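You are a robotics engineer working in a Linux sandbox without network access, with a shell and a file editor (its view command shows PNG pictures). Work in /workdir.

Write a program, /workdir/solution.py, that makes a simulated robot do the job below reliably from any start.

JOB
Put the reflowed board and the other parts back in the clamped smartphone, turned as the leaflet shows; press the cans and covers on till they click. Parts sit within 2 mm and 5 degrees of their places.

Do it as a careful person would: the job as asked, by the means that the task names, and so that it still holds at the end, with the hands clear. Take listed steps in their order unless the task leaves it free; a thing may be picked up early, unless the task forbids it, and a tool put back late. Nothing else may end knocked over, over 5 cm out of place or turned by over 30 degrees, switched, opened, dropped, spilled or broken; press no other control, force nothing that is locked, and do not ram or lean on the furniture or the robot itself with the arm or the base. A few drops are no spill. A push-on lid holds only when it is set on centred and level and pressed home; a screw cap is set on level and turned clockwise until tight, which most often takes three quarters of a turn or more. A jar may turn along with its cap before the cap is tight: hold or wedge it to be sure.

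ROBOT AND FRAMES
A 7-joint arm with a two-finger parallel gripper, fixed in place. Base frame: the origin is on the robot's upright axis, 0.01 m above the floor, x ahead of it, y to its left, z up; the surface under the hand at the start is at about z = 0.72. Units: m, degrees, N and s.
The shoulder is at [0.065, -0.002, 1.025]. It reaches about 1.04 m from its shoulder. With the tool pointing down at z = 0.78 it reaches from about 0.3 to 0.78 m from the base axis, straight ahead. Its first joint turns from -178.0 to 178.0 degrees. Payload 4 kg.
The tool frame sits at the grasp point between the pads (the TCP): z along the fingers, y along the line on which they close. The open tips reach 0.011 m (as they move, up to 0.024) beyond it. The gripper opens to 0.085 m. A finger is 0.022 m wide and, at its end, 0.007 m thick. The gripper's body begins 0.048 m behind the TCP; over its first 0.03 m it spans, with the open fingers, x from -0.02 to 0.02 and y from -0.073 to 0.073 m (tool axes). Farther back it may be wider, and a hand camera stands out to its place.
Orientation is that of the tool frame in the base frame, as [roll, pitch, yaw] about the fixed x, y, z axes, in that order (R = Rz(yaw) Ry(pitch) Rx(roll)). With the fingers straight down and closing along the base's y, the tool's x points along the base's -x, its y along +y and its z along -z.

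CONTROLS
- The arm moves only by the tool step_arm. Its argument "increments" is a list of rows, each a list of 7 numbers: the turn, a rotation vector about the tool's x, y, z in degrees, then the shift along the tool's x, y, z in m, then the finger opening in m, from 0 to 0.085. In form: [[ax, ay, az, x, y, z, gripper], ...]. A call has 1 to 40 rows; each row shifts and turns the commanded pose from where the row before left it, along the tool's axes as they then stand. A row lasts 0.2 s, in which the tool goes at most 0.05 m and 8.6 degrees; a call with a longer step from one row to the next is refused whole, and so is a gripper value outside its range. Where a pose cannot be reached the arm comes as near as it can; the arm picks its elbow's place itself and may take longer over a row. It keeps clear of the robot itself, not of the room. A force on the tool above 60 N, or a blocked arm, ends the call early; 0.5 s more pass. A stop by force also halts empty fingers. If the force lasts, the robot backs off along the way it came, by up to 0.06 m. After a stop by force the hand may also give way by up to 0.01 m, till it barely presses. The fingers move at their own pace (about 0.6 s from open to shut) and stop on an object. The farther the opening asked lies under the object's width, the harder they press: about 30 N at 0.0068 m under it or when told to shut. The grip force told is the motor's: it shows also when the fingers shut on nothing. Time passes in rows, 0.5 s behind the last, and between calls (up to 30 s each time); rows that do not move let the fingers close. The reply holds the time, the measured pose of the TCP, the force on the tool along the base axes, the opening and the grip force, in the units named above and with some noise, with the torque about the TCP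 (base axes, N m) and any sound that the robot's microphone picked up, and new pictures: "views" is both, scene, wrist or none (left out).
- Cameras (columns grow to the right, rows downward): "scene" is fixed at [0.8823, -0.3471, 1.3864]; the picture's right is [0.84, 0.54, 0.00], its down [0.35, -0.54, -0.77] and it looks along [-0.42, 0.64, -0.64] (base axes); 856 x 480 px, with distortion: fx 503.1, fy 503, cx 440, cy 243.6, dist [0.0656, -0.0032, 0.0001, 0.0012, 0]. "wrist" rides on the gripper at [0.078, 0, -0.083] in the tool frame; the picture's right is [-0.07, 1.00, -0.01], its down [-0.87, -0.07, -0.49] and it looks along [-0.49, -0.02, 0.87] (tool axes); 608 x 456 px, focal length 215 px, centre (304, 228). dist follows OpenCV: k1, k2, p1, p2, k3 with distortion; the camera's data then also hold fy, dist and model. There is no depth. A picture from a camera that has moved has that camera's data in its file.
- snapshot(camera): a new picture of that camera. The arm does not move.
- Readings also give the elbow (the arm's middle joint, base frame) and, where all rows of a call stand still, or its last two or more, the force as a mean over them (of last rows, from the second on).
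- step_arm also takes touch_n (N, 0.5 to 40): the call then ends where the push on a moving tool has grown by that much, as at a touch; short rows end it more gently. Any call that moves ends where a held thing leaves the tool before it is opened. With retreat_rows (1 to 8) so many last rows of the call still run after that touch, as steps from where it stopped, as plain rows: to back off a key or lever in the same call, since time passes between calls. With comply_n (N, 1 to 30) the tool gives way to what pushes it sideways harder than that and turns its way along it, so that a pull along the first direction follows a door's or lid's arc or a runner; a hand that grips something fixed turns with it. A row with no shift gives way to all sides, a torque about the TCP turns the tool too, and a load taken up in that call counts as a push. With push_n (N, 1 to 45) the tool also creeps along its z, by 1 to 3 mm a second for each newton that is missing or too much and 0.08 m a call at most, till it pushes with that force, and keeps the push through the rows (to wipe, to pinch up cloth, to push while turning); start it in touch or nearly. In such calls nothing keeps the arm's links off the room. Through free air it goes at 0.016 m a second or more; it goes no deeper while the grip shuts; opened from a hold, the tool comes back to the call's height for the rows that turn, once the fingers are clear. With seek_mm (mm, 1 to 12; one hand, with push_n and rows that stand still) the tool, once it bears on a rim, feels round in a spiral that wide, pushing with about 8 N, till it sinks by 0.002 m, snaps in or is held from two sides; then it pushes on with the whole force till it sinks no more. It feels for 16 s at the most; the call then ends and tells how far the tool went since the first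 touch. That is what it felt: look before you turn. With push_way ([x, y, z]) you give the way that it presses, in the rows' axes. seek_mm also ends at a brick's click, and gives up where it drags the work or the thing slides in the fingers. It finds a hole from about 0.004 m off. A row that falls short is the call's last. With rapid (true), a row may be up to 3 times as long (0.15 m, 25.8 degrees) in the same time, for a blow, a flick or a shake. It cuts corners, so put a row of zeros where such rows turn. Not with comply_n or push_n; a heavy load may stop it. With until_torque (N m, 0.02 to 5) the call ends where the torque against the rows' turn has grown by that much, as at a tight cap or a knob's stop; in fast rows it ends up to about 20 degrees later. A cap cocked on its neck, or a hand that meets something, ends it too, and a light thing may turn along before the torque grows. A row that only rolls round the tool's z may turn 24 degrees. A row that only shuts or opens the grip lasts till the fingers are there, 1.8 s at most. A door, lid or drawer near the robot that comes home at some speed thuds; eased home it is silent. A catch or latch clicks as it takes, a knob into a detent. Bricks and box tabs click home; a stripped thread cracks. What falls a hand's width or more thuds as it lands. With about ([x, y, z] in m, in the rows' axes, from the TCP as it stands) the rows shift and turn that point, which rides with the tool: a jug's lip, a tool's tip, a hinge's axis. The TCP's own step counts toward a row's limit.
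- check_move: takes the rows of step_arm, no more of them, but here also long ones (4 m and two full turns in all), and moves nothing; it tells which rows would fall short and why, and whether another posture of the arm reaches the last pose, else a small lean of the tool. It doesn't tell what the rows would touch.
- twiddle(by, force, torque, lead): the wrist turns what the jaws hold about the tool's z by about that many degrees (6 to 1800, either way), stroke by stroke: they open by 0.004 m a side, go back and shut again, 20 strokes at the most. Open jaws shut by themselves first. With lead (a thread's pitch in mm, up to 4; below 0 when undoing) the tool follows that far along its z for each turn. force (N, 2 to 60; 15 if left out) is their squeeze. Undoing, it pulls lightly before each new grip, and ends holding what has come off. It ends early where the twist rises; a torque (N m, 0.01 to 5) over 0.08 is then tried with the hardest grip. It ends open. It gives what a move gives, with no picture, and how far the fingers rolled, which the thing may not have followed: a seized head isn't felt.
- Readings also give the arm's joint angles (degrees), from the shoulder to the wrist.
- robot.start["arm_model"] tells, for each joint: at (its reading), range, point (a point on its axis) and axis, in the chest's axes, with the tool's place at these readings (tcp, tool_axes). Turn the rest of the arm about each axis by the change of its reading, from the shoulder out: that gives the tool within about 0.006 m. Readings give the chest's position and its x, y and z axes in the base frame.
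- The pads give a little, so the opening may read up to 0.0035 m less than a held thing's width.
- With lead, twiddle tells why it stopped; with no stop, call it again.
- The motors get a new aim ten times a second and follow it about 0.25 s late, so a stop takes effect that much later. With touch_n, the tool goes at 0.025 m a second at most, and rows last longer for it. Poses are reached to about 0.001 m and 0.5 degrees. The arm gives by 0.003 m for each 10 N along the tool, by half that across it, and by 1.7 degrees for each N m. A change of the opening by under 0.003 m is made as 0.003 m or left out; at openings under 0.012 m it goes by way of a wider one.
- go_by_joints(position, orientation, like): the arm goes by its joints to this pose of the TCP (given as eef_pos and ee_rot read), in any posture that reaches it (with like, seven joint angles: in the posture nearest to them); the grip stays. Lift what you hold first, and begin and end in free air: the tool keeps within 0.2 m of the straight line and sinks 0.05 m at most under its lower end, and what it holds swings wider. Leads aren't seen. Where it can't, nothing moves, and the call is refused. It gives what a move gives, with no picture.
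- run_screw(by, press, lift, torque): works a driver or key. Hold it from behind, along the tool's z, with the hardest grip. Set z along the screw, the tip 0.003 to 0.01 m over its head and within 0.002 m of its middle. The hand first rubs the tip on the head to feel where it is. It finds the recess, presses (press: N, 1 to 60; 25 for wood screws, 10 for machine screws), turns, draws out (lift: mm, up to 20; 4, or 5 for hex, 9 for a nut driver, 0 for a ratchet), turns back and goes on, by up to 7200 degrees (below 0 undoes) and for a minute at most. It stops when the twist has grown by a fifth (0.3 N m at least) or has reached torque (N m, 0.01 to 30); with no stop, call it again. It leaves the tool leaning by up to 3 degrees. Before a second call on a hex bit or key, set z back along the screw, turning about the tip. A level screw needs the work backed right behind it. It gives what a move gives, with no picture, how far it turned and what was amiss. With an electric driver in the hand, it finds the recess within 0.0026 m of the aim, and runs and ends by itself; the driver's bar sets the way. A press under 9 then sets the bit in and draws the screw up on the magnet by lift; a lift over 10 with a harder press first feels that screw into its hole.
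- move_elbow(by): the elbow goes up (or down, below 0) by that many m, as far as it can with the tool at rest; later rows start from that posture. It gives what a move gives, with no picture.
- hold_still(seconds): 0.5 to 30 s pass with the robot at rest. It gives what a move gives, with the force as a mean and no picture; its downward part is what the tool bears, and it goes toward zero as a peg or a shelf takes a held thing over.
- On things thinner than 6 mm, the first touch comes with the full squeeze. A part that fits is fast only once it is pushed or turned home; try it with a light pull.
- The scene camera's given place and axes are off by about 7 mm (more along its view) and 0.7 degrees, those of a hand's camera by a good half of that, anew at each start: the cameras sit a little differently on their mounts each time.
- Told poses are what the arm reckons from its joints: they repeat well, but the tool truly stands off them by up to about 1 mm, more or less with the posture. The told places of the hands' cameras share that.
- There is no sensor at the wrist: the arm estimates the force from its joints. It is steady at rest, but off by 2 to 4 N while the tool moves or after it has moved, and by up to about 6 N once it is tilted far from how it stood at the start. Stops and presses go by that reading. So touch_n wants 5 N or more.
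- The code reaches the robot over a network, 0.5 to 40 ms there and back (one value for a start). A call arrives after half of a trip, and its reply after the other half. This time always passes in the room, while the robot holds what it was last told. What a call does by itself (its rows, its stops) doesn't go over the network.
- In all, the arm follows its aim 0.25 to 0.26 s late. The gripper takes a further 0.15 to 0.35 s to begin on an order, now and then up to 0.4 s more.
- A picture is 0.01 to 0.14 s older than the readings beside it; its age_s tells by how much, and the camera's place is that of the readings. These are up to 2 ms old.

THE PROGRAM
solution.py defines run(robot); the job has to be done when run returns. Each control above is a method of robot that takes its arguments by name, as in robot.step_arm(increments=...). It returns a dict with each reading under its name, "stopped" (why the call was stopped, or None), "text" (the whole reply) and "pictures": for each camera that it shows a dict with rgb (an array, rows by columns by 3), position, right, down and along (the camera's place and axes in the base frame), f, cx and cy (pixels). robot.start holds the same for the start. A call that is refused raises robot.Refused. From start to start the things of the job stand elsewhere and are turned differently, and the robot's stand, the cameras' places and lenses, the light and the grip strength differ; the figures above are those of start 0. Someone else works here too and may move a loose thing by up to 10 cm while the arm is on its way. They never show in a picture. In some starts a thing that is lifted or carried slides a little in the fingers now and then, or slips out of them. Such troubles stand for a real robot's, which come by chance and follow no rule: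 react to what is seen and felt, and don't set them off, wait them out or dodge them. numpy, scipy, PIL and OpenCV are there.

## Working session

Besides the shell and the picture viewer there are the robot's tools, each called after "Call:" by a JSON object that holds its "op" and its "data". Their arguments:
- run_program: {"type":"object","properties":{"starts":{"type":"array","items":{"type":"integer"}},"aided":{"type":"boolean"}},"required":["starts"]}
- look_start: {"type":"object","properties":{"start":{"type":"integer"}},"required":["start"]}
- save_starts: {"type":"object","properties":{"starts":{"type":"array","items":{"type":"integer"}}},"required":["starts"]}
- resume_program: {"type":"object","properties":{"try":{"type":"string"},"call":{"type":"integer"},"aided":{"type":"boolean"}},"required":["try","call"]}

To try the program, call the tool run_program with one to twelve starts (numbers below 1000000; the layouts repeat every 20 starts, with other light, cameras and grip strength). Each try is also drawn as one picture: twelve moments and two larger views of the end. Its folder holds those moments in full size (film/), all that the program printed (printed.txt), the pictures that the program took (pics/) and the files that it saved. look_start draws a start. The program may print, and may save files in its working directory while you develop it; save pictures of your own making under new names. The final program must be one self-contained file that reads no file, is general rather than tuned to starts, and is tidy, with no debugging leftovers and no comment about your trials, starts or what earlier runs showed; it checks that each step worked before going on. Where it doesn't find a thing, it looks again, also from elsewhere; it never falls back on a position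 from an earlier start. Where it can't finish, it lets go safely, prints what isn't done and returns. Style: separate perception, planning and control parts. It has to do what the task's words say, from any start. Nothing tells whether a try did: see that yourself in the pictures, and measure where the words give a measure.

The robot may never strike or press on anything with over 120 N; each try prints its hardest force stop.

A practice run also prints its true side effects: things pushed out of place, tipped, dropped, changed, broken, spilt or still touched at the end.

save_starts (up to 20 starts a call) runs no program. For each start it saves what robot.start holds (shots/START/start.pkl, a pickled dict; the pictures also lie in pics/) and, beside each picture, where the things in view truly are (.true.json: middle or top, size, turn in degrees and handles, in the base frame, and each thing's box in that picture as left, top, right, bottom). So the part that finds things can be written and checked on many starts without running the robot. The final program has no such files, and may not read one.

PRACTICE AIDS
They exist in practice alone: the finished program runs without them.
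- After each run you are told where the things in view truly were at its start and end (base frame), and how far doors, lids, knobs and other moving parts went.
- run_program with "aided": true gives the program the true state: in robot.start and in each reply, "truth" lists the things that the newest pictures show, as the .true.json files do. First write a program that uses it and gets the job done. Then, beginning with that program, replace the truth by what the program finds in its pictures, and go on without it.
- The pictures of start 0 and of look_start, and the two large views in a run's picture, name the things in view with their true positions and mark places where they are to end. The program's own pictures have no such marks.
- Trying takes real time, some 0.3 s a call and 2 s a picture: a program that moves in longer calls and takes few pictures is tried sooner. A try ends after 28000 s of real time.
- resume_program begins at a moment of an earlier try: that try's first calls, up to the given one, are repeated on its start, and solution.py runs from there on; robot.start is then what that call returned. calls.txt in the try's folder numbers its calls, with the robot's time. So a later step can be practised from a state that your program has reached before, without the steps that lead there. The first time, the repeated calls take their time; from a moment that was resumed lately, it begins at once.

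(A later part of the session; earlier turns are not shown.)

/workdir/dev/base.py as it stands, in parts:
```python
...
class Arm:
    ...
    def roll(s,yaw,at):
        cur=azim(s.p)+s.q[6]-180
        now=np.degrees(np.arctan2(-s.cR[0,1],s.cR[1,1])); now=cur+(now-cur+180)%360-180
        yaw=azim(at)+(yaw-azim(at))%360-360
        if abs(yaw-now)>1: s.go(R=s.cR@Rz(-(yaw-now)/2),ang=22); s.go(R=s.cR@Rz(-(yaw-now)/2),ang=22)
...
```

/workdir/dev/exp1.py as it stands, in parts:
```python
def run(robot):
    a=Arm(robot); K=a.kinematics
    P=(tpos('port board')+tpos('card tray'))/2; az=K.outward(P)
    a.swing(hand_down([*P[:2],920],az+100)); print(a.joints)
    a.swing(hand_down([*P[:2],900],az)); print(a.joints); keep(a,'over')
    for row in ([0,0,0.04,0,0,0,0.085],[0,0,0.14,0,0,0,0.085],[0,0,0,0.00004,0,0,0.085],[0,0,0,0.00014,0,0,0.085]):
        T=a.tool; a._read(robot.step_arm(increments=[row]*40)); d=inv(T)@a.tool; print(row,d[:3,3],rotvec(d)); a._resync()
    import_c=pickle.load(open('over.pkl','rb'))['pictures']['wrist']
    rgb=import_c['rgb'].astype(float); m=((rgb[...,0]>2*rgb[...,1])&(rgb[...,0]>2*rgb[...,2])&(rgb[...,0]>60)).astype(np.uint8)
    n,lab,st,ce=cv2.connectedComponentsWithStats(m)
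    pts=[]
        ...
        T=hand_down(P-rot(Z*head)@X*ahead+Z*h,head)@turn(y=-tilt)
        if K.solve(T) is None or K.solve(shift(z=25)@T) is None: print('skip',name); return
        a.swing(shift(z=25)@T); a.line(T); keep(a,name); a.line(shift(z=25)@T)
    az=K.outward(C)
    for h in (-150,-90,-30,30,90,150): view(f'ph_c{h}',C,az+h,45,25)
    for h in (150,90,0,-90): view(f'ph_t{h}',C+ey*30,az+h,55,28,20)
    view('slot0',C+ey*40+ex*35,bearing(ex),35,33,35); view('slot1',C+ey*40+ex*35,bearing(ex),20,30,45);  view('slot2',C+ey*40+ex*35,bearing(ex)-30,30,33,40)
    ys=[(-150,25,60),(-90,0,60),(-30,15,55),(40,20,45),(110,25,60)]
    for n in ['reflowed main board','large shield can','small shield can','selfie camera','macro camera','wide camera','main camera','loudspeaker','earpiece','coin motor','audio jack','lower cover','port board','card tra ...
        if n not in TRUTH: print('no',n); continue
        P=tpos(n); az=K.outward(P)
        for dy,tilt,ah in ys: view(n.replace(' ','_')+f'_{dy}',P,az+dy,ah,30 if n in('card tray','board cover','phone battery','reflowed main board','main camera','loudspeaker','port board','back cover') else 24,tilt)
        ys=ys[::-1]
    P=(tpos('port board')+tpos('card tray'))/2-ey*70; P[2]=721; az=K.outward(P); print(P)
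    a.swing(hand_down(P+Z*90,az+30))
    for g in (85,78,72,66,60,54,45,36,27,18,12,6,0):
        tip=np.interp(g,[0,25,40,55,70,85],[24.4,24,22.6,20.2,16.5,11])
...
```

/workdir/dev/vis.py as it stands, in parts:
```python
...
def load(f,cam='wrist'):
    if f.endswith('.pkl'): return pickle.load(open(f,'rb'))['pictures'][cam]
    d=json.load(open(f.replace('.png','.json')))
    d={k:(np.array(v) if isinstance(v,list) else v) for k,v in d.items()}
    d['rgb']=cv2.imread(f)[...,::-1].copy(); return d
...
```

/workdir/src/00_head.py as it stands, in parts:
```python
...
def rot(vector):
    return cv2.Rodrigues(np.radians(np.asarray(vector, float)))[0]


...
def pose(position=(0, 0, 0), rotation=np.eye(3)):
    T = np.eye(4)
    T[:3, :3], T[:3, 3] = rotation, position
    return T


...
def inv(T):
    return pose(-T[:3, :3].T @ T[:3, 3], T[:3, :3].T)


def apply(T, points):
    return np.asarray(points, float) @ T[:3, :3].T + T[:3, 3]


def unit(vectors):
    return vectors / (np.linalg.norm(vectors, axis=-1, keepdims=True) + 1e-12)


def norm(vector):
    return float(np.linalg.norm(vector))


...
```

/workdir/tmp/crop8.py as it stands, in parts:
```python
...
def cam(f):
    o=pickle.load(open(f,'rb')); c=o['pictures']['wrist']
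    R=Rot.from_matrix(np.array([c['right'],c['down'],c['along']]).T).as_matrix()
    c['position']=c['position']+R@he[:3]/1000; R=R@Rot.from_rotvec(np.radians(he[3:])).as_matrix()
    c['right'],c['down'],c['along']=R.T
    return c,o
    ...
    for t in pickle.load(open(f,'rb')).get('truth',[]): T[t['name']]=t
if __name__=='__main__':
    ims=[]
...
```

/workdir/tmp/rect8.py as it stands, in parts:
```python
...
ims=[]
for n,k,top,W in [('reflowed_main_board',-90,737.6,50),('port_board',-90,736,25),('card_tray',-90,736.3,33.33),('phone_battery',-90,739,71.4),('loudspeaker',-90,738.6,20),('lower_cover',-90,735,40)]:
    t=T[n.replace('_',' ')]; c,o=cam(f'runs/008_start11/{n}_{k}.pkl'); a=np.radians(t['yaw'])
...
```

View /workdir/tmp/f8a.png

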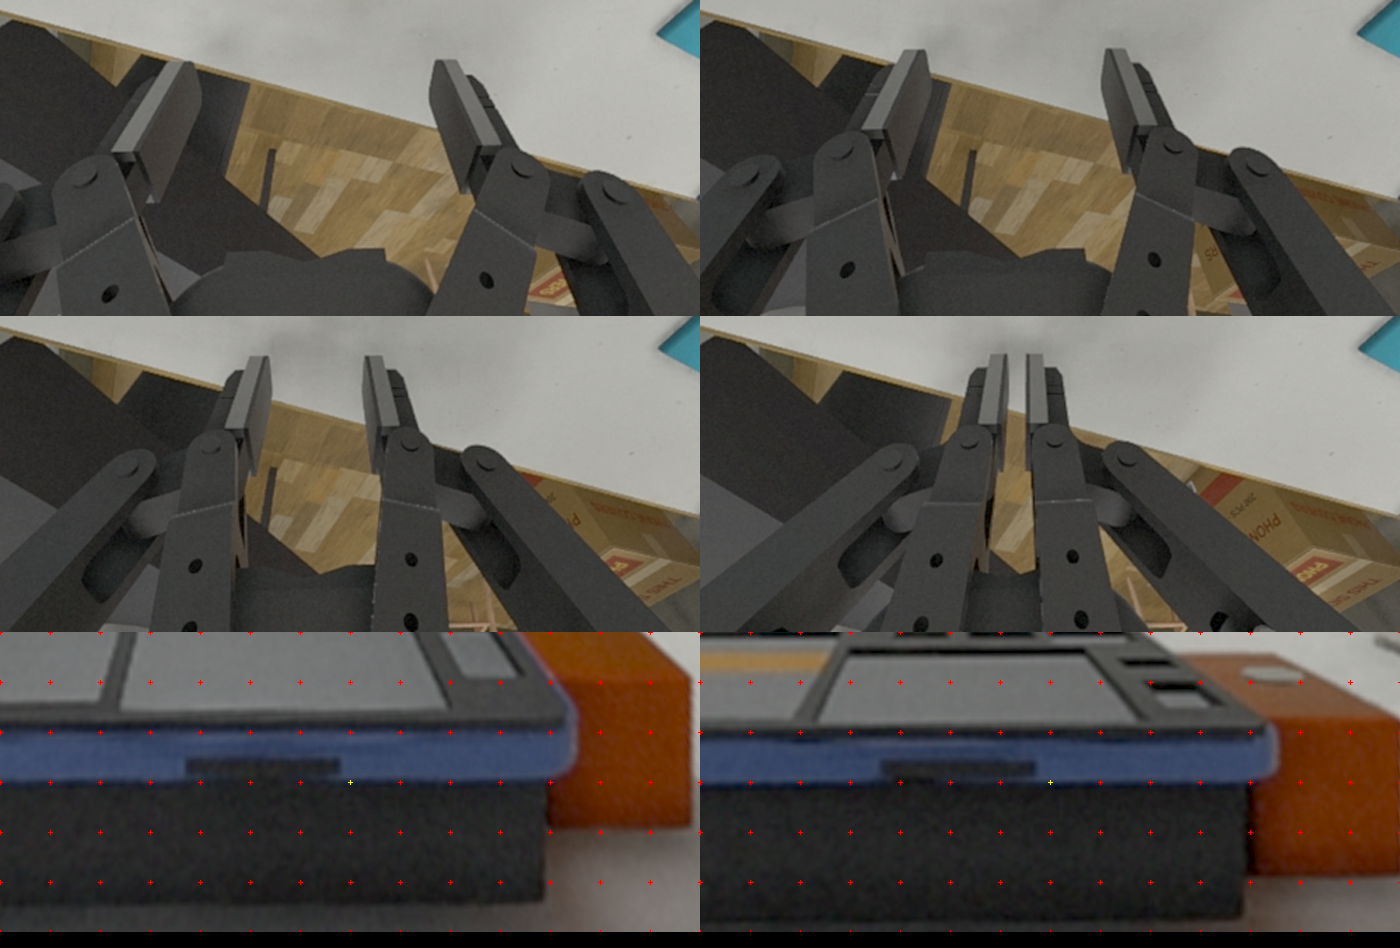

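```bash
cd /workdir && cat > src/10_shapes.py <<'E'
# =============================================================================================
# Shapes: solids made of upright prisms
# =============================================================================================

PAINTS = {
    "unknown": (0, 0, 0), "hidden": (0, 0, 0), "black": (45, 45, 45), "silver": (170, 170, 170),
    "white": (200, 200, 200), "lens": (35, 35, 85), "blue": (50, 75, 135), "green": (45, 90, 60),
    "yellow": (180, 150, 45), "orange": (185, 100, 40), "red": (165, 45, 15),
}
PAINT = {name: index for index, name in enumerate(PAINTS)}
UNKNOWN, HIDDEN = PAINT["unknown"], PAINT["hidden"]
COLOURS = np.array(list(PAINTS.values()), float)
METALS = ("silver", "yellow", "orange")


class Prism:
    """A convex outline between two heights. A hollow prism is cut out of those before it."""

    def __init__(self, outline, heights, paint, side=None, hollow=False):
        self.outline, (self.low, self.high), self.hollow = np.array(outline, float), heights, hollow
        self.paint = PAINT[paint]
        self.side = PAINT[side or ("unknown" if paint in METALS else paint)]  # metal sides mirror the room
        along = unit(np.roll(self.outline, -1, 0) - self.outline)
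        walls = np.column_stack([along[:, 1], -along[:, 0], np.zeros(len(along))])
        self.normals = np.vstack([Z, -Z, walls])
        self.offsets = np.r_[self.high, -self.low, (walls[:, :2] * self.outline).sum(1)]

    def cut(self, origin, rays):
        """Where rays enter and leave, and whether that is by the top and by the bottom."""
        slope = self.normals @ rays.T + 1e-12
        reach = (self.offsets - self.normals @ origin)[:, None] / slope
        enter, leave = np.where(slope < 0, reach, -1e9).max(0), np.where(slope > 0, reach, 1e9).min(0)
        return enter, leave, enter == reach[0], leave == reach[1]

    def rim(self, spacing):
        """Points along the upper and the lower outline, and their tangents."""
        sides = np.roll(self.outline, -1, 0) - self.outline
        ends = np.cumsum(np.linalg.norm(sides, axis=1))
        count = max(8, int(ends[-1] / spacing))
        way = (np.arange(count) + 0.5) * ends[-1] / count
        which = np.searchsorted(ends, way)
        along = unit(sides)[which]
        flat = self.outline[which] + sides[which] - (ends[which] - way)[:, None] * along
        points = np.vstack([np.insert(flat, 2, height, 1) for height in (self.high, self.low)])
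        tangents = np.tile(np.insert(along, 2, 0, 1), (2, 1))
        keep = slice(count if self.high - self.low < 0.25 else None)
        return points[keep], tangents[keep]


def box(centre, size, heights, paint, radius=0.0, **options):
    outline = []
    for quarter, sign in enumerate([(1, 1), (-1, 1), (-1, -1), (1, -1)]):
        pivot = np.add(centre, np.multiply(sign, np.divide(size, 2) - radius))
        angles = np.radians(90 * quarter + np.linspace(0, 90, 5 if radius else 1))
        outline.extend(pivot + radius * np.column_stack([np.cos(angles), np.sin(angles)]))
    return Prism(outline, heights, paint, **options)


def disc(centre, diameter, heights, paint, **options):
    angles = np.radians(np.arange(0, 360, 18))
    return Prism(centre + diameter / 2 * np.column_stack([np.cos(angles), np.sin(angles)]), heights, paint, **options)


@dataclass
class Body:
    """Prisms at a pose and a scale."""
    prisms: list
    pose: np.ndarray
    scale: float = 1.0

    def moved(self, T):
        return Body(self.prisms, T, self.scale)

    def to_base(self, points):
        return apply(self.pose, self.scale * np.asarray(points, float))

    def cast(self, origin, rays):
        """Distance to the body and its paint along unit rays."""
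        origin, rays = apply(inv(self.pose), origin) / self.scale, rays @ self.pose[:3, :3]
        depth, paint = np.full(len(rays), np.inf), np.full(len(rays), UNKNOWN)
        side = paint.copy()
        for prism in self.prisms:
            enter, leave, by_top, by_floor = prism.cut(origin, rays)
            if prism.hollow:
                hit = (enter < depth + 1e-3) & (depth < leave)
                depth[hit], paint[hit] = leave[hit], np.where(by_floor, prism.paint, side)[hit]
            else:
                hit = (enter > 0) & (enter < leave) & (enter < depth + 1e-3)
                depth[hit], paint[hit], side[hit] = enter[hit], np.where(by_top, prism.paint, prism.side)[hit], prism.side
        return depth * self.scale, paint


def cast(bodies, origin, rays):
    """Distance, paint and number of the first body that each ray meets."""
    depth, paint = map(np.array, zip(*[body.cast(origin, rays) for body in bodies]))
    first, each = depth.argmin(0), np.arange(len(rays))
    return depth[first, each], paint[first, each], np.where(np.isfinite(depth.min(0)), first, -1)


E
cat > src/20_view.py <<'E'
# =============================================================================================
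# Perception: pictures
# =============================================================================================

class View:
    """A picture with the place of its camera; mount is the camera's true pose in its told one."""

    def __init__(self, picture, mount=np.eye(4), blockers=()):
        axes = np.array([picture["right"], picture["down"], picture["along"]]).T
        self.told = pose(1000 * np.array(picture["position"]), Rotation.from_matrix(axes).as_matrix())
        self.pose = self.told @ mount
        self.focal = np.array([picture["f"], picture.get("fy", picture["f"])])
        self.middle = np.array([picture["cx"], picture["cy"]]) - 0.5
        self.image = picture["rgb"].astype(np.float32)
        if "dist" in picture:
            matrix = np.vstack([np.column_stack([np.diag(self.focal), self.middle]), Z])
            self.image = cv2.undistort(self.image, matrix, np.array(picture["dist"]))
        self.blockers = list(blockers)

    @property
    def eye(self):
        return self.pose[:3, 3]

    def project(self, points, camera=None):
        local = apply(inv(self.pose if camera is None else camera), points)
        return self.middle + self.focal * local[..., :2] / np.maximum(local[..., 2:], 1.0)

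    def rays(self, pixels):
        return unit(np.insert((pixels - self.middle) / self.focal, 2, 1.0, -1)) @ self.pose[:3, :3].T

    def shows(self, pixels, margin=4):
        return np.all((pixels > margin) & (pixels < np.array(self.image.shape[1::-1]) - margin), axis=-1)

    def sample(self, pixels):
        """Colours at a two-dimensional array of pixel places."""
        return cv2.remap(self.image, pixels.astype(np.float32), None, cv2.INTER_CUBIC, borderMode=cv2.BORDER_REPLICATE)


E
cat > dev/lib.py <<'E'
import glob, pickle, sys, time, os
_src=[f for f in sorted(glob.glob('/workdir/src/*.py'))]
for _f in _src: exec(compile(open(_f).read(),_f,'exec'))
np.set_printoptions(suppress=True, precision=2, linewidth=200)
def mont(ims, cols, scale=1.0):
    if scale!=1: ims=[cv2.resize(i,None,fx=scale,fy=scale,interpolation=cv2.INTER_AREA if scale<1 else cv2.INTER_CUBIC) for i in ims]
    h=max(i.shape[0] for i in ims); w=max(i.shape[1] for i in ims)
    out=np.zeros(((len(ims)+cols-1)//cols*h,cols*w,3),np.uint8)
    for k,i in enumerate(ims):
        if i.ndim==2: i=cv2.cvtColor(i,cv2.COLOR_GRAY2BGR)
        out[(k//cols)*h:(k//cols)*h+i.shape[0],(k%cols)*w:(k%cols)*w+i.shape[1]]=i
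    return out
def u8(im,g=0.7): return np.ascontiguousarray((255*(np.clip(im,0,255)/255.)**g).astype(np.uint8)[...,::-1])
def ld(f): return pickle.load(open(f,'rb'))
def toolof(o): return pose(1000*np.array(o['eef_pos']),Rotation.from_euler('xyz',o['ee_rot'],degrees=True).as_matrix())
def truths(d):
    T={}
    for f in sorted(glob.glob(d+'/*.pkl')):
        for t in ld(f).get('truth',[]): T[t['name']]=t
    return T
M11=pose((-1.27,-3.54,-4.27),rot((0.01,0.04,-0.26)))
M1=pose((3.41,1.8,-0.62),rot((-0.02,0.08,-0.22)))
E
cat > dev/shapefit.py <<'E'
"""Region-based fit of shape parameters (development only)."""
exec(open('/workdir/dev/lib.py').read())
S=1.058
def cam_(p,col): return [box((0,0),(p['w'],p['w']),(-p['h'],0),col),disc((0,0),p['d'],(0,p['l']),'black'),disc((0,0),p['e'],(p['l'],p['l']+.02),'lens')]
def can_(p): return [box((0,0),(p['w'],p['l']),(-1.8,0),'silver')]+[disc((i*p['hx'],j*p['hy']),.8,(0,.01),'black') for i in(-1,1) for j in (-1,1)]
def cov_(p,col): return [box((0,0),(p['w'],p['l']),(-p['t'],0),'black')]+[box((0,j*(p['l']-p['lip'])/2),(p['w'],p['lip']),(-p['h'],-p['t']),'black') for j in(-1,1)]+[box((p['x'],p['y']),(p['a'],p['b']),(0,.02),col)]
def fence(x,y,w,l,p): return [box((x,y),(w,l),(0,p['f']),'silver'),box((x,y),(w-2*p['ft'],l-2*p['ft']),(0,p['f']),'green',hollow=True)]
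SH={
'main camera':(lambda p:cam_(p,'silver'),dict(w=13,h=5.3,d=9,l=1,e=5),5.3),
'wide camera':(lambda p:cam_(p,'yellow'),dict(w=10.5,h=4.6,d=7.5,l=.8,e=4),4.6),
'macro camera':(lambda p:cam_(p,'orange'),dict(w=8.5,h=4.2,d=6,l=.8,e=3.4),4.2),
'selfie camera':(lambda p:cam_(p,'black'),dict(w=7,h=3.4,d=5,l=.8,e=2.8),3.4),
'earpiece':(lambda p:[box((0,0),(p['w'],p['l']),(-p['h'],0),'silver'),box((p['x'],p['y']),(p['a'],p['b']),(0,.02),'black')],dict(w=13,l=6.5,h=3.6,x=0,y=0,a=9,b=2.4),3.6),
'coin motor':(lambda p:[disc((0,0),p['w'],(-p['h'],0),'silver'),disc((0,0),p['a'],(0,.02),'blue')],dict(w=9,h=3.6,a=6),3.6),
'audio jack':(lambda p:[box((0,0),(p['w'],p['l']),(-p['h'],0),'black'),box((0,p['y']),(p['a'],p['b']),(-p['h'],p['u']),'white')],dict(w=7,l=14,h=4,y=-5,a=7.1,b=4.1,u=.1),4),
'loudspeaker':(lambda p:[box((0,0),(p['w'],p['l']),(-p['h'],0),'black'),box((p['x'],p['y']),(p['a'],p['b']),(0,.02),'silver')],dict(w=15.5,l=16,h=4,x=0,y=-3,a=13,b=9),4),
'large shield can':(can_,dict(w=23.5,l=25.5,hx=5.6,hy=6),.3),
'small shield can':(can_,dict(w=12.3,l=15.8,hx=3,hy=3.7),.3),
'lower cover':(lambda p:cov_(p,'silver'),dict(w=34,l=19.5,t=.8,lip=1,h=3,x=0,y=0,a=22.5,b=5.5),.7),
'board cover':(lambda p:cov_(p,'orange'),dict(w=45,l=38,t=.8,lip=1,h=3,x=0,y=0,a=30,b=23),.7),
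'port board':(lambda p:[box((0,0),(p['w'],p['l']),(-p['h'],0),'blue',radius=.8),box((p['x'],p['y']),(p['a'],p['b']),(0,p['u']),'silver')],dict(w=21,l=16,h=1.2,x=0,y=-4,a=8.5,b=7,u=2.6),1.4),
'card tray':(lambda p:[box((0,0),(p['w'],p['l']),(-p['h'],0),'silver',radius=1),box((p['w']/2+p['ct']/2,0),(p['ct'],p['cl']),(-p['c0'],p['c1']),'blue'),box((p['x'],0),(p['a'],p['b']),(0,.02),'white'),box((p['x2'],0),(p['a2'],p['b2']),(0.02,.04),'yellow')],dict(w=26,l=15,h=1.2,ct=1.8,cl=17.5,c0=1.6,c1=.8,x=0,a=12.3,b=8.8,x2=-.5,a2=7,b2=6),1.3),
'phone battery':(lambda p:[box((0,0),(p['w'],p['l']),(-p['h'],0),'black',radius=.8),box((0,p['l']/2-p['b']/2),(p['w'],p['b']),(0,.02),'orange')],dict(w=56,l=64,h=4.5,b=8),4.5),
'reflowed main board':(lambda p:[box((0,0),(p['w'],p['l']),(-p['h'],0),'green',radius=1)]+fence(p['x1'],p['y1'],p['w1'],p['l1'],p)+fence(p['x2'],p['y2'],p['w2'],p['l2'],p)+[box((p['x3'],p['y3']),(p['w3'],p['l3']),(0,p['h3']),'white'),box((11,4),(10.3,15),(0,.02),'black'),box((0.2,-3.9),(7.6,7.8),(0,.02),'black'),box((-13,7.1),(5.9,8.3),(0,.02),'black')],dict(w=42,l=35,h=1.2,f=1.2,ft=1.1,x1=6.3,y1=.8,w1=22.3,l1=24.3,x2=-13,y2=7,w2=11.2,l2=14.3,x3=-13,y3=-11,w3=11.7,l3=4.4,h3=.5),2),
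}
TR=truths('/workdir/runs/008_start11')
def labels(prisms,T,v,x0,y0,w,h,ss):
    u=np.stack(np.meshgrid(x0-.5+(np.arange(w*ss)+.5)/ss,y0-.5+(np.arange(h*ss)+.5)/ss),-1)
    u[...,0]+=((np.arange(h*ss)%ss-(ss-1)/2)/ss/ss)[:,None]; u[...,1]-=((np.arange(w*ss)%ss-(ss-1)/2)/ss/ss)[None]
    rays=v.rays(u.reshape(-1,2))@T[:3,:3]; o=apply(inv(T),v.eye)/S
    depth=np.full(len(rays),np.inf); lab=np.zeros(len(rays),int)
    for k,pr in enumerate(prisms):
        en,le,bt,bf=pr.cut(o,rays)
        if pr.hollow: hit=(en<depth+1e-3)&(depth<le); depth[hit]=le[hit]; lab[hit]=np.where(bf,1,2*k+2)[hit]
        else: hit=(en<le)&(en<depth+1e-3); depth[hit]=en[hit]; lab[hit]=np.where(bt|(pr.high-pr.low<.1),2*k+1,2*k+2)[hit]
    return lab.reshape(h*ss,w*ss)
def fit(name):
    mk,p0,top=SH[name]; t=TR[name]; keys=list(p0)
    fs=sorted(glob.glob(f'/workdir/runs/008_start11/{name.replace(" ","_")}_*.pkl'))+sorted(glob.glob(f'/workdir/runs/007_start11/{name.replace(" ","_")}?.pkl'))
    V=[View(ld(f)['pictures']['wrist'],M11) for f in fs]
    x=np.r_[1000*np.array(t['centre'][:2]),734.3+top*S,t['yaw'],[p0[k] for k in keys],np.zeros(2*len(V))]; n=4+len(keys)
    if name=='card tray': x[:2]-=(rot(Z*t['yaw'])@X)[:2]*.9
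    xi=x.copy()
    def model(x): return mk(dict(zip(keys,x[4:n]))),pose(x[:3],rot(Z*x[3]))
    ss=3 if max(t['size'])<.04 else 2
    for it,extra in enumerate([1.5,1,.5,0,0,0,0]):
        A=[];b=[];show=[]
        for iv,v in enumerate(V):
            pr,T=model(x); P=v.project(apply(T,S*np.vstack([q.rim(1)[0] for q in pr])))
            lo=np.maximum(P.min(0).astype(int)-5,0); hi=np.minimum(P.max(0).astype(int)+7,(608,275)); w,h=hi-lo
            if min(w,h)<8: continue
            img=v.image[lo[1]:hi[1],lo[0]:hi[0]]; sg=np.hypot(.5,extra)
            if extra: img=cv2.GaussianBlur(img,(0,0),extra)
            def L(x): pr,T=model(x); return labels(pr,T,v,lo[0]+x[n+2*iv],lo[1]+x[n+2*iv+1],w,h,ss)
            def down(a): return cv2.GaussianBlur(cv2.resize(a.astype(np.float32),(w,h),interpolation=cv2.INTER_AREA),(0,0),sg)
            def hp(a): return a-.85*cv2.GaussianBlur(a,(0,0),2+extra)
            lab=L(x); ids=np.unique(lab); C=np.stack([down(lab==i) for i in ids],-1)
            m=cv2.dilate((C.max(-1)<.97).astype(np.uint8),np.ones((3,3)))>0
            Ch=np.stack([hp(C[...,i]) for i in range(len(ids))],-1)[m]; y=hp(img)[m]
            R=np.zeros((len(ids),len(ids)))
            for a,i in enumerate(ids):
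                if i and i%2==0 and i-1 in ids: R[a,a]=.15; R[a,a-1]=-.15*.7
            col=np.zeros((2*len(pr)+2,3))+40; col[ids]=np.clip(np.linalg.lstsq(np.vstack([Ch,R]),np.vstack([y,np.zeros((len(ids),3))]),rcond=None)[0],-20,275)
            ren=down(col[lab]); r=y-hp(ren)[m]; wt=1/np.sqrt(1+(r**2).sum(1)/12**2)
            J=np.zeros((m.sum()*3,len(x)))
            for j in list(range(n))+[n+2*iv,n+2*iv+1]:
                d=np.zeros(len(x)); d[j]=.15 if j!=3 else .6
                J[:,j]=((hp(down(col[L(x+d)]-col[L(x-d)]))[m]/(2*d[j]))*wt[:,None]).ravel()
            A.append(J); b.append((r*wt[:,None]).ravel())
            k=150/max(w,h); show.append(cv2.resize(u8(np.vstack([img,ren])),None,fx=k,fy=k,interpolation=cv2.INTER_CUBIC))
        pw=np.r_[np.ones(4),np.ones(len(keys))*(300 if it<2 else 15),np.ones(2*len(V))*(1000 if it<2 else 100)]
        A=np.vstack(A+[np.diag(pw)]); b=np.concatenate(b+[(xi-x)*pw]); x=x+np.linalg.lstsq(A,b,rcond=None)[0]
    print(name,len(V),'pose',x[:4],'top over ped',round((x[2]-734.3)/S,2),{k:round(float(a),2) for k,a in zip(keys,x[4:n])},'view sd',x[n:].std().round(2),flush=True)
    cv2.imwrite(f'/workdir/tmp/sf_{name.replace(" ","_")}.png',mont(show,8))
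if __name__=='__main__':
    for nme in (sys.argv[1:] or SH): fit(nme)
E
export OMP_NUM_THREADS=1 OPENBLAS_NUM_THREADS=1
(python dev/shapefit.py 'main camera' 'wide camera' 'macro camera' 'selfie camera' earpiece 'coin motor' 'audio jack' loudspeaker 'large shield can' 'small shield can' 'lower cover' 'board cover' > tmp/sf1.txt 2>&1 &
python dev/shapefit.py 'port board' 'card tray' 'phone battery' 'reflowed main board' > tmp/sf2.txt 2>&1; wait); cat tmp/sf1.txt tmp/sf2.txt
```

```text
main camera 8 pose [351.76 357.23 739.97 -99.95] top over ped 5.36 {'w': 12.94, 'h': 5.04, 'd': 9.85, 'l': 0.6, 'e': 5.19} view sd 0.2
wide camera 8 pose [339.92 409.94 739.34 -42.28] top over ped 4.76 {'w': 10.49, 'h': 4.37, 'd': 7.97, 'l': 0.68, 'e': 4.26} view sd 0.2
macro camera 8 pose [266.85 452.79 738.85  94.58] top over ped 4.3 {'w': 8.47, 'h': 3.91, 'd': 6.34, 'l': 0.88, 'e': 3.54} view sd 0.16
selfie camera 8 pose [312.33 514.39 737.7  -79.34] top over ped 3.21 {'w': 6.65, 'h': 2.94, 'd': 5.1, 'l': 0.92, 'e': 2.87} view sd 0.14
earpiece 8 pose [255.67 501.08 738.36 -68.94] top over ped 3.84 {'w': 13.06, 'l': 6.53, 'h': 3.45, 'x': 0.09, 'y': 0.06, 'a': 8.89, 'b': 2.87} view sd 0.16
coin motor 8 pose [324.31 462.93 738.19 118.82] top over ped 3.68 {'w': 9.11, 'h': 3.11, 'a': 6.33} view sd 0.24
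audio jack 8 pose [279.67 398.04 738.75   9.48] top over ped 4.2 {'w': 6.86, 'l': 13.89, 'h': 3.8, 'y': -4.97, 'a': 7.16, 'b': 4.12, 'u': 0.12} view sd 0.19
loudspeaker 8 pose [289.16 344.86 738.97 -61.64] top over ped 4.42 {'w': 15.08, 'l': 15.57, 'h': 4.26, 'x': 0.07, 'y': -2.94, 'a': 12.34, 'b': 8.31} view sd 0.22
large shield can 8 pose [392.14 451.65 734.86 106.12] top over ped 0.53 {'w': 23.72, 'l': 25.68, 'hx': 5.51, 'hy': 5.99} view sd 0.22
small shield can 8 pose [377.16 515.5  734.99  16.97] top over ped 0.65 {'w': 12.7, 'l': 15.78, 'hx': 2.75, 'hy': 3.5} view sd 0.25
lower cover 8 pose [201.06 424.14 735.32 -74.02] top over ped 0.97 {'w': 33.66, 'l': 19.21, 't': 1.79, 'lip': 0.82, 'h': 3.32, 'x': 0.12, 'y': 0.12, 'a': 22.26, 'b': 5.28} view sd 0.25
board cover 8 pose [578.96 103.36 735.29 123.75] top over ped 0.94 {'w': 44.77, 'l': 37.76, 't': 2.1, 'lip': 1.12, 'h': 3.99, 'x': -0.06, 'y': 0.1, 'a': 30.14, 'b': 22.2} view sd 0.15
port board 8 pose [223.71 335.77 735.59 100.34] top over ped 1.22 {'w': 21.09, 'l': 15.96, 'h': 1.48, 'x': -0.16, 'y': -4.3, 'a': 8.71, 'b': 7.13, 'u': 2.41} view sd 0.21
card tray 8 pose [506.39  55.16 735.91 -57.84] top over ped 1.53 {'w': 26.06, 'l': 15.25, 'h': 0.56, 'ct': 1.85, 'cl': 17.51, 'c0': 1.65, 'c1': 0.83, 'x': 0.19, 'a': 12.4, 'b': 8.91, 'x2': -0.46, 'a2': 6.88, 'b2': 5.9} view sd 0.27
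phone battery 8 pose [665.15 163.86 738.99 105.43] top over ped 4.43 {'w': 55.79, 'l': 63.78, 'h': 4.44, 'b': 7.7} view sd 0.38
reflowed main board 8 pose [411.28 388.67 736.76 -78.37] top over ped 2.32 {'w': 41.89, 'l': 34.86, 'h': 1.61, 'f': 1.05, 'ft': 1.24, 'x1': 6.58, 'y1': 1.02, 'w1': 22.32, 'l1': 24.3, 'x2': -12.88, 'y2': 7.05, 'w2': 11.31, 'l2': 14.3, 'x3': -12.93, 'y3': -10.94, 'w3': 11.39, 'l3': 4.2, 'h3': 0.66} view sd 0.24
```

```bash
cd /workdir
cat > tmp/back8.py <<'E'
exec(open('/workdir/dev/lib.py').read())
S=1.058
ims=[]
for f in ['007_start11/back_cover0','007_start11/back_cover1','007_start11/back_cover2','008_start11/back_cover_-90']:
    v=View(ld(f'runs/{f}.pkl')['pictures']['wrist'],M11); ims.append(u8(v.image[:330]))
cv2.imwrite('tmp/bk8a.png',mont(ims,2,1.2))
E
python tmp/back8.py
```

```text
(no output)
```

View /workdir/tmp/bk8a.png

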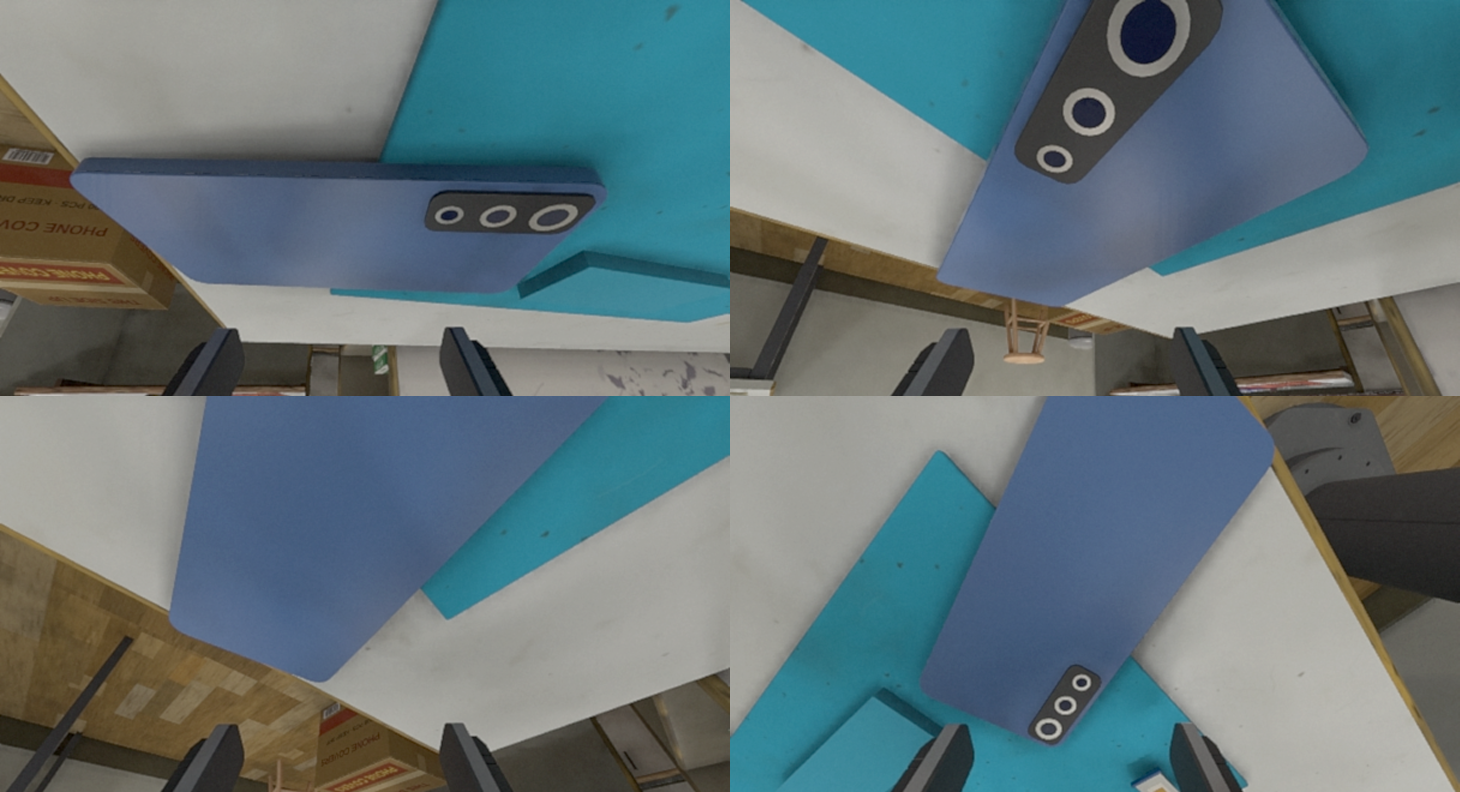

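```bash
cd /workdir && python -c "
import cv2,glob
for i in range(1,14): print(i,cv2.imread(f'tmp/leaf{i}.png').shape)"; ls runs/00[2-5]*/ | head -80
```

```text
1 (749, 687, 3)
2 (749, 687, 3)
3 (749, 687, 3)
4 (749, 687, 3)
5 (749, 687, 3)
6 (749, 687, 3)
7 (749, 687, 3)
8 (749, 687, 3)
9 (749, 687, 3)
10 (749, 687, 3)
11 (749, 687, 3)
12 (749, 687, 3)
13 (749, 687, 3)
runs/002_start1/:
pics

runs/003_start1/:
calls.txt
film
film.png
leaf.pkl
mat0.pkl
mat1.pkl
mat2.pkl
mat3.pkl
mat4.pkl
matb0.pkl
matb1.pkl
matb2.pkl
matb3.pkl
ph0.pkl
ph1.pkl
ph2.pkl
ph3.pkl
pics
printed.txt
solution.py

runs/004_start1/:
calls.txt
film
film.png
leaf1.pkl
leaf10.pkl
leaf11.pkl
leaf12.pkl
leaf13.pkl
leaf2.pkl
leaf3.pkl
leaf4.pkl
leaf5.pkl
leaf6.pkl
leaf7.pkl
leaf8.pkl
leaf9.pkl
pics
printed.txt
solution.py

runs/005_start1/:
calls.txt
film
film.png
pics
printed.txt
solution.py
```

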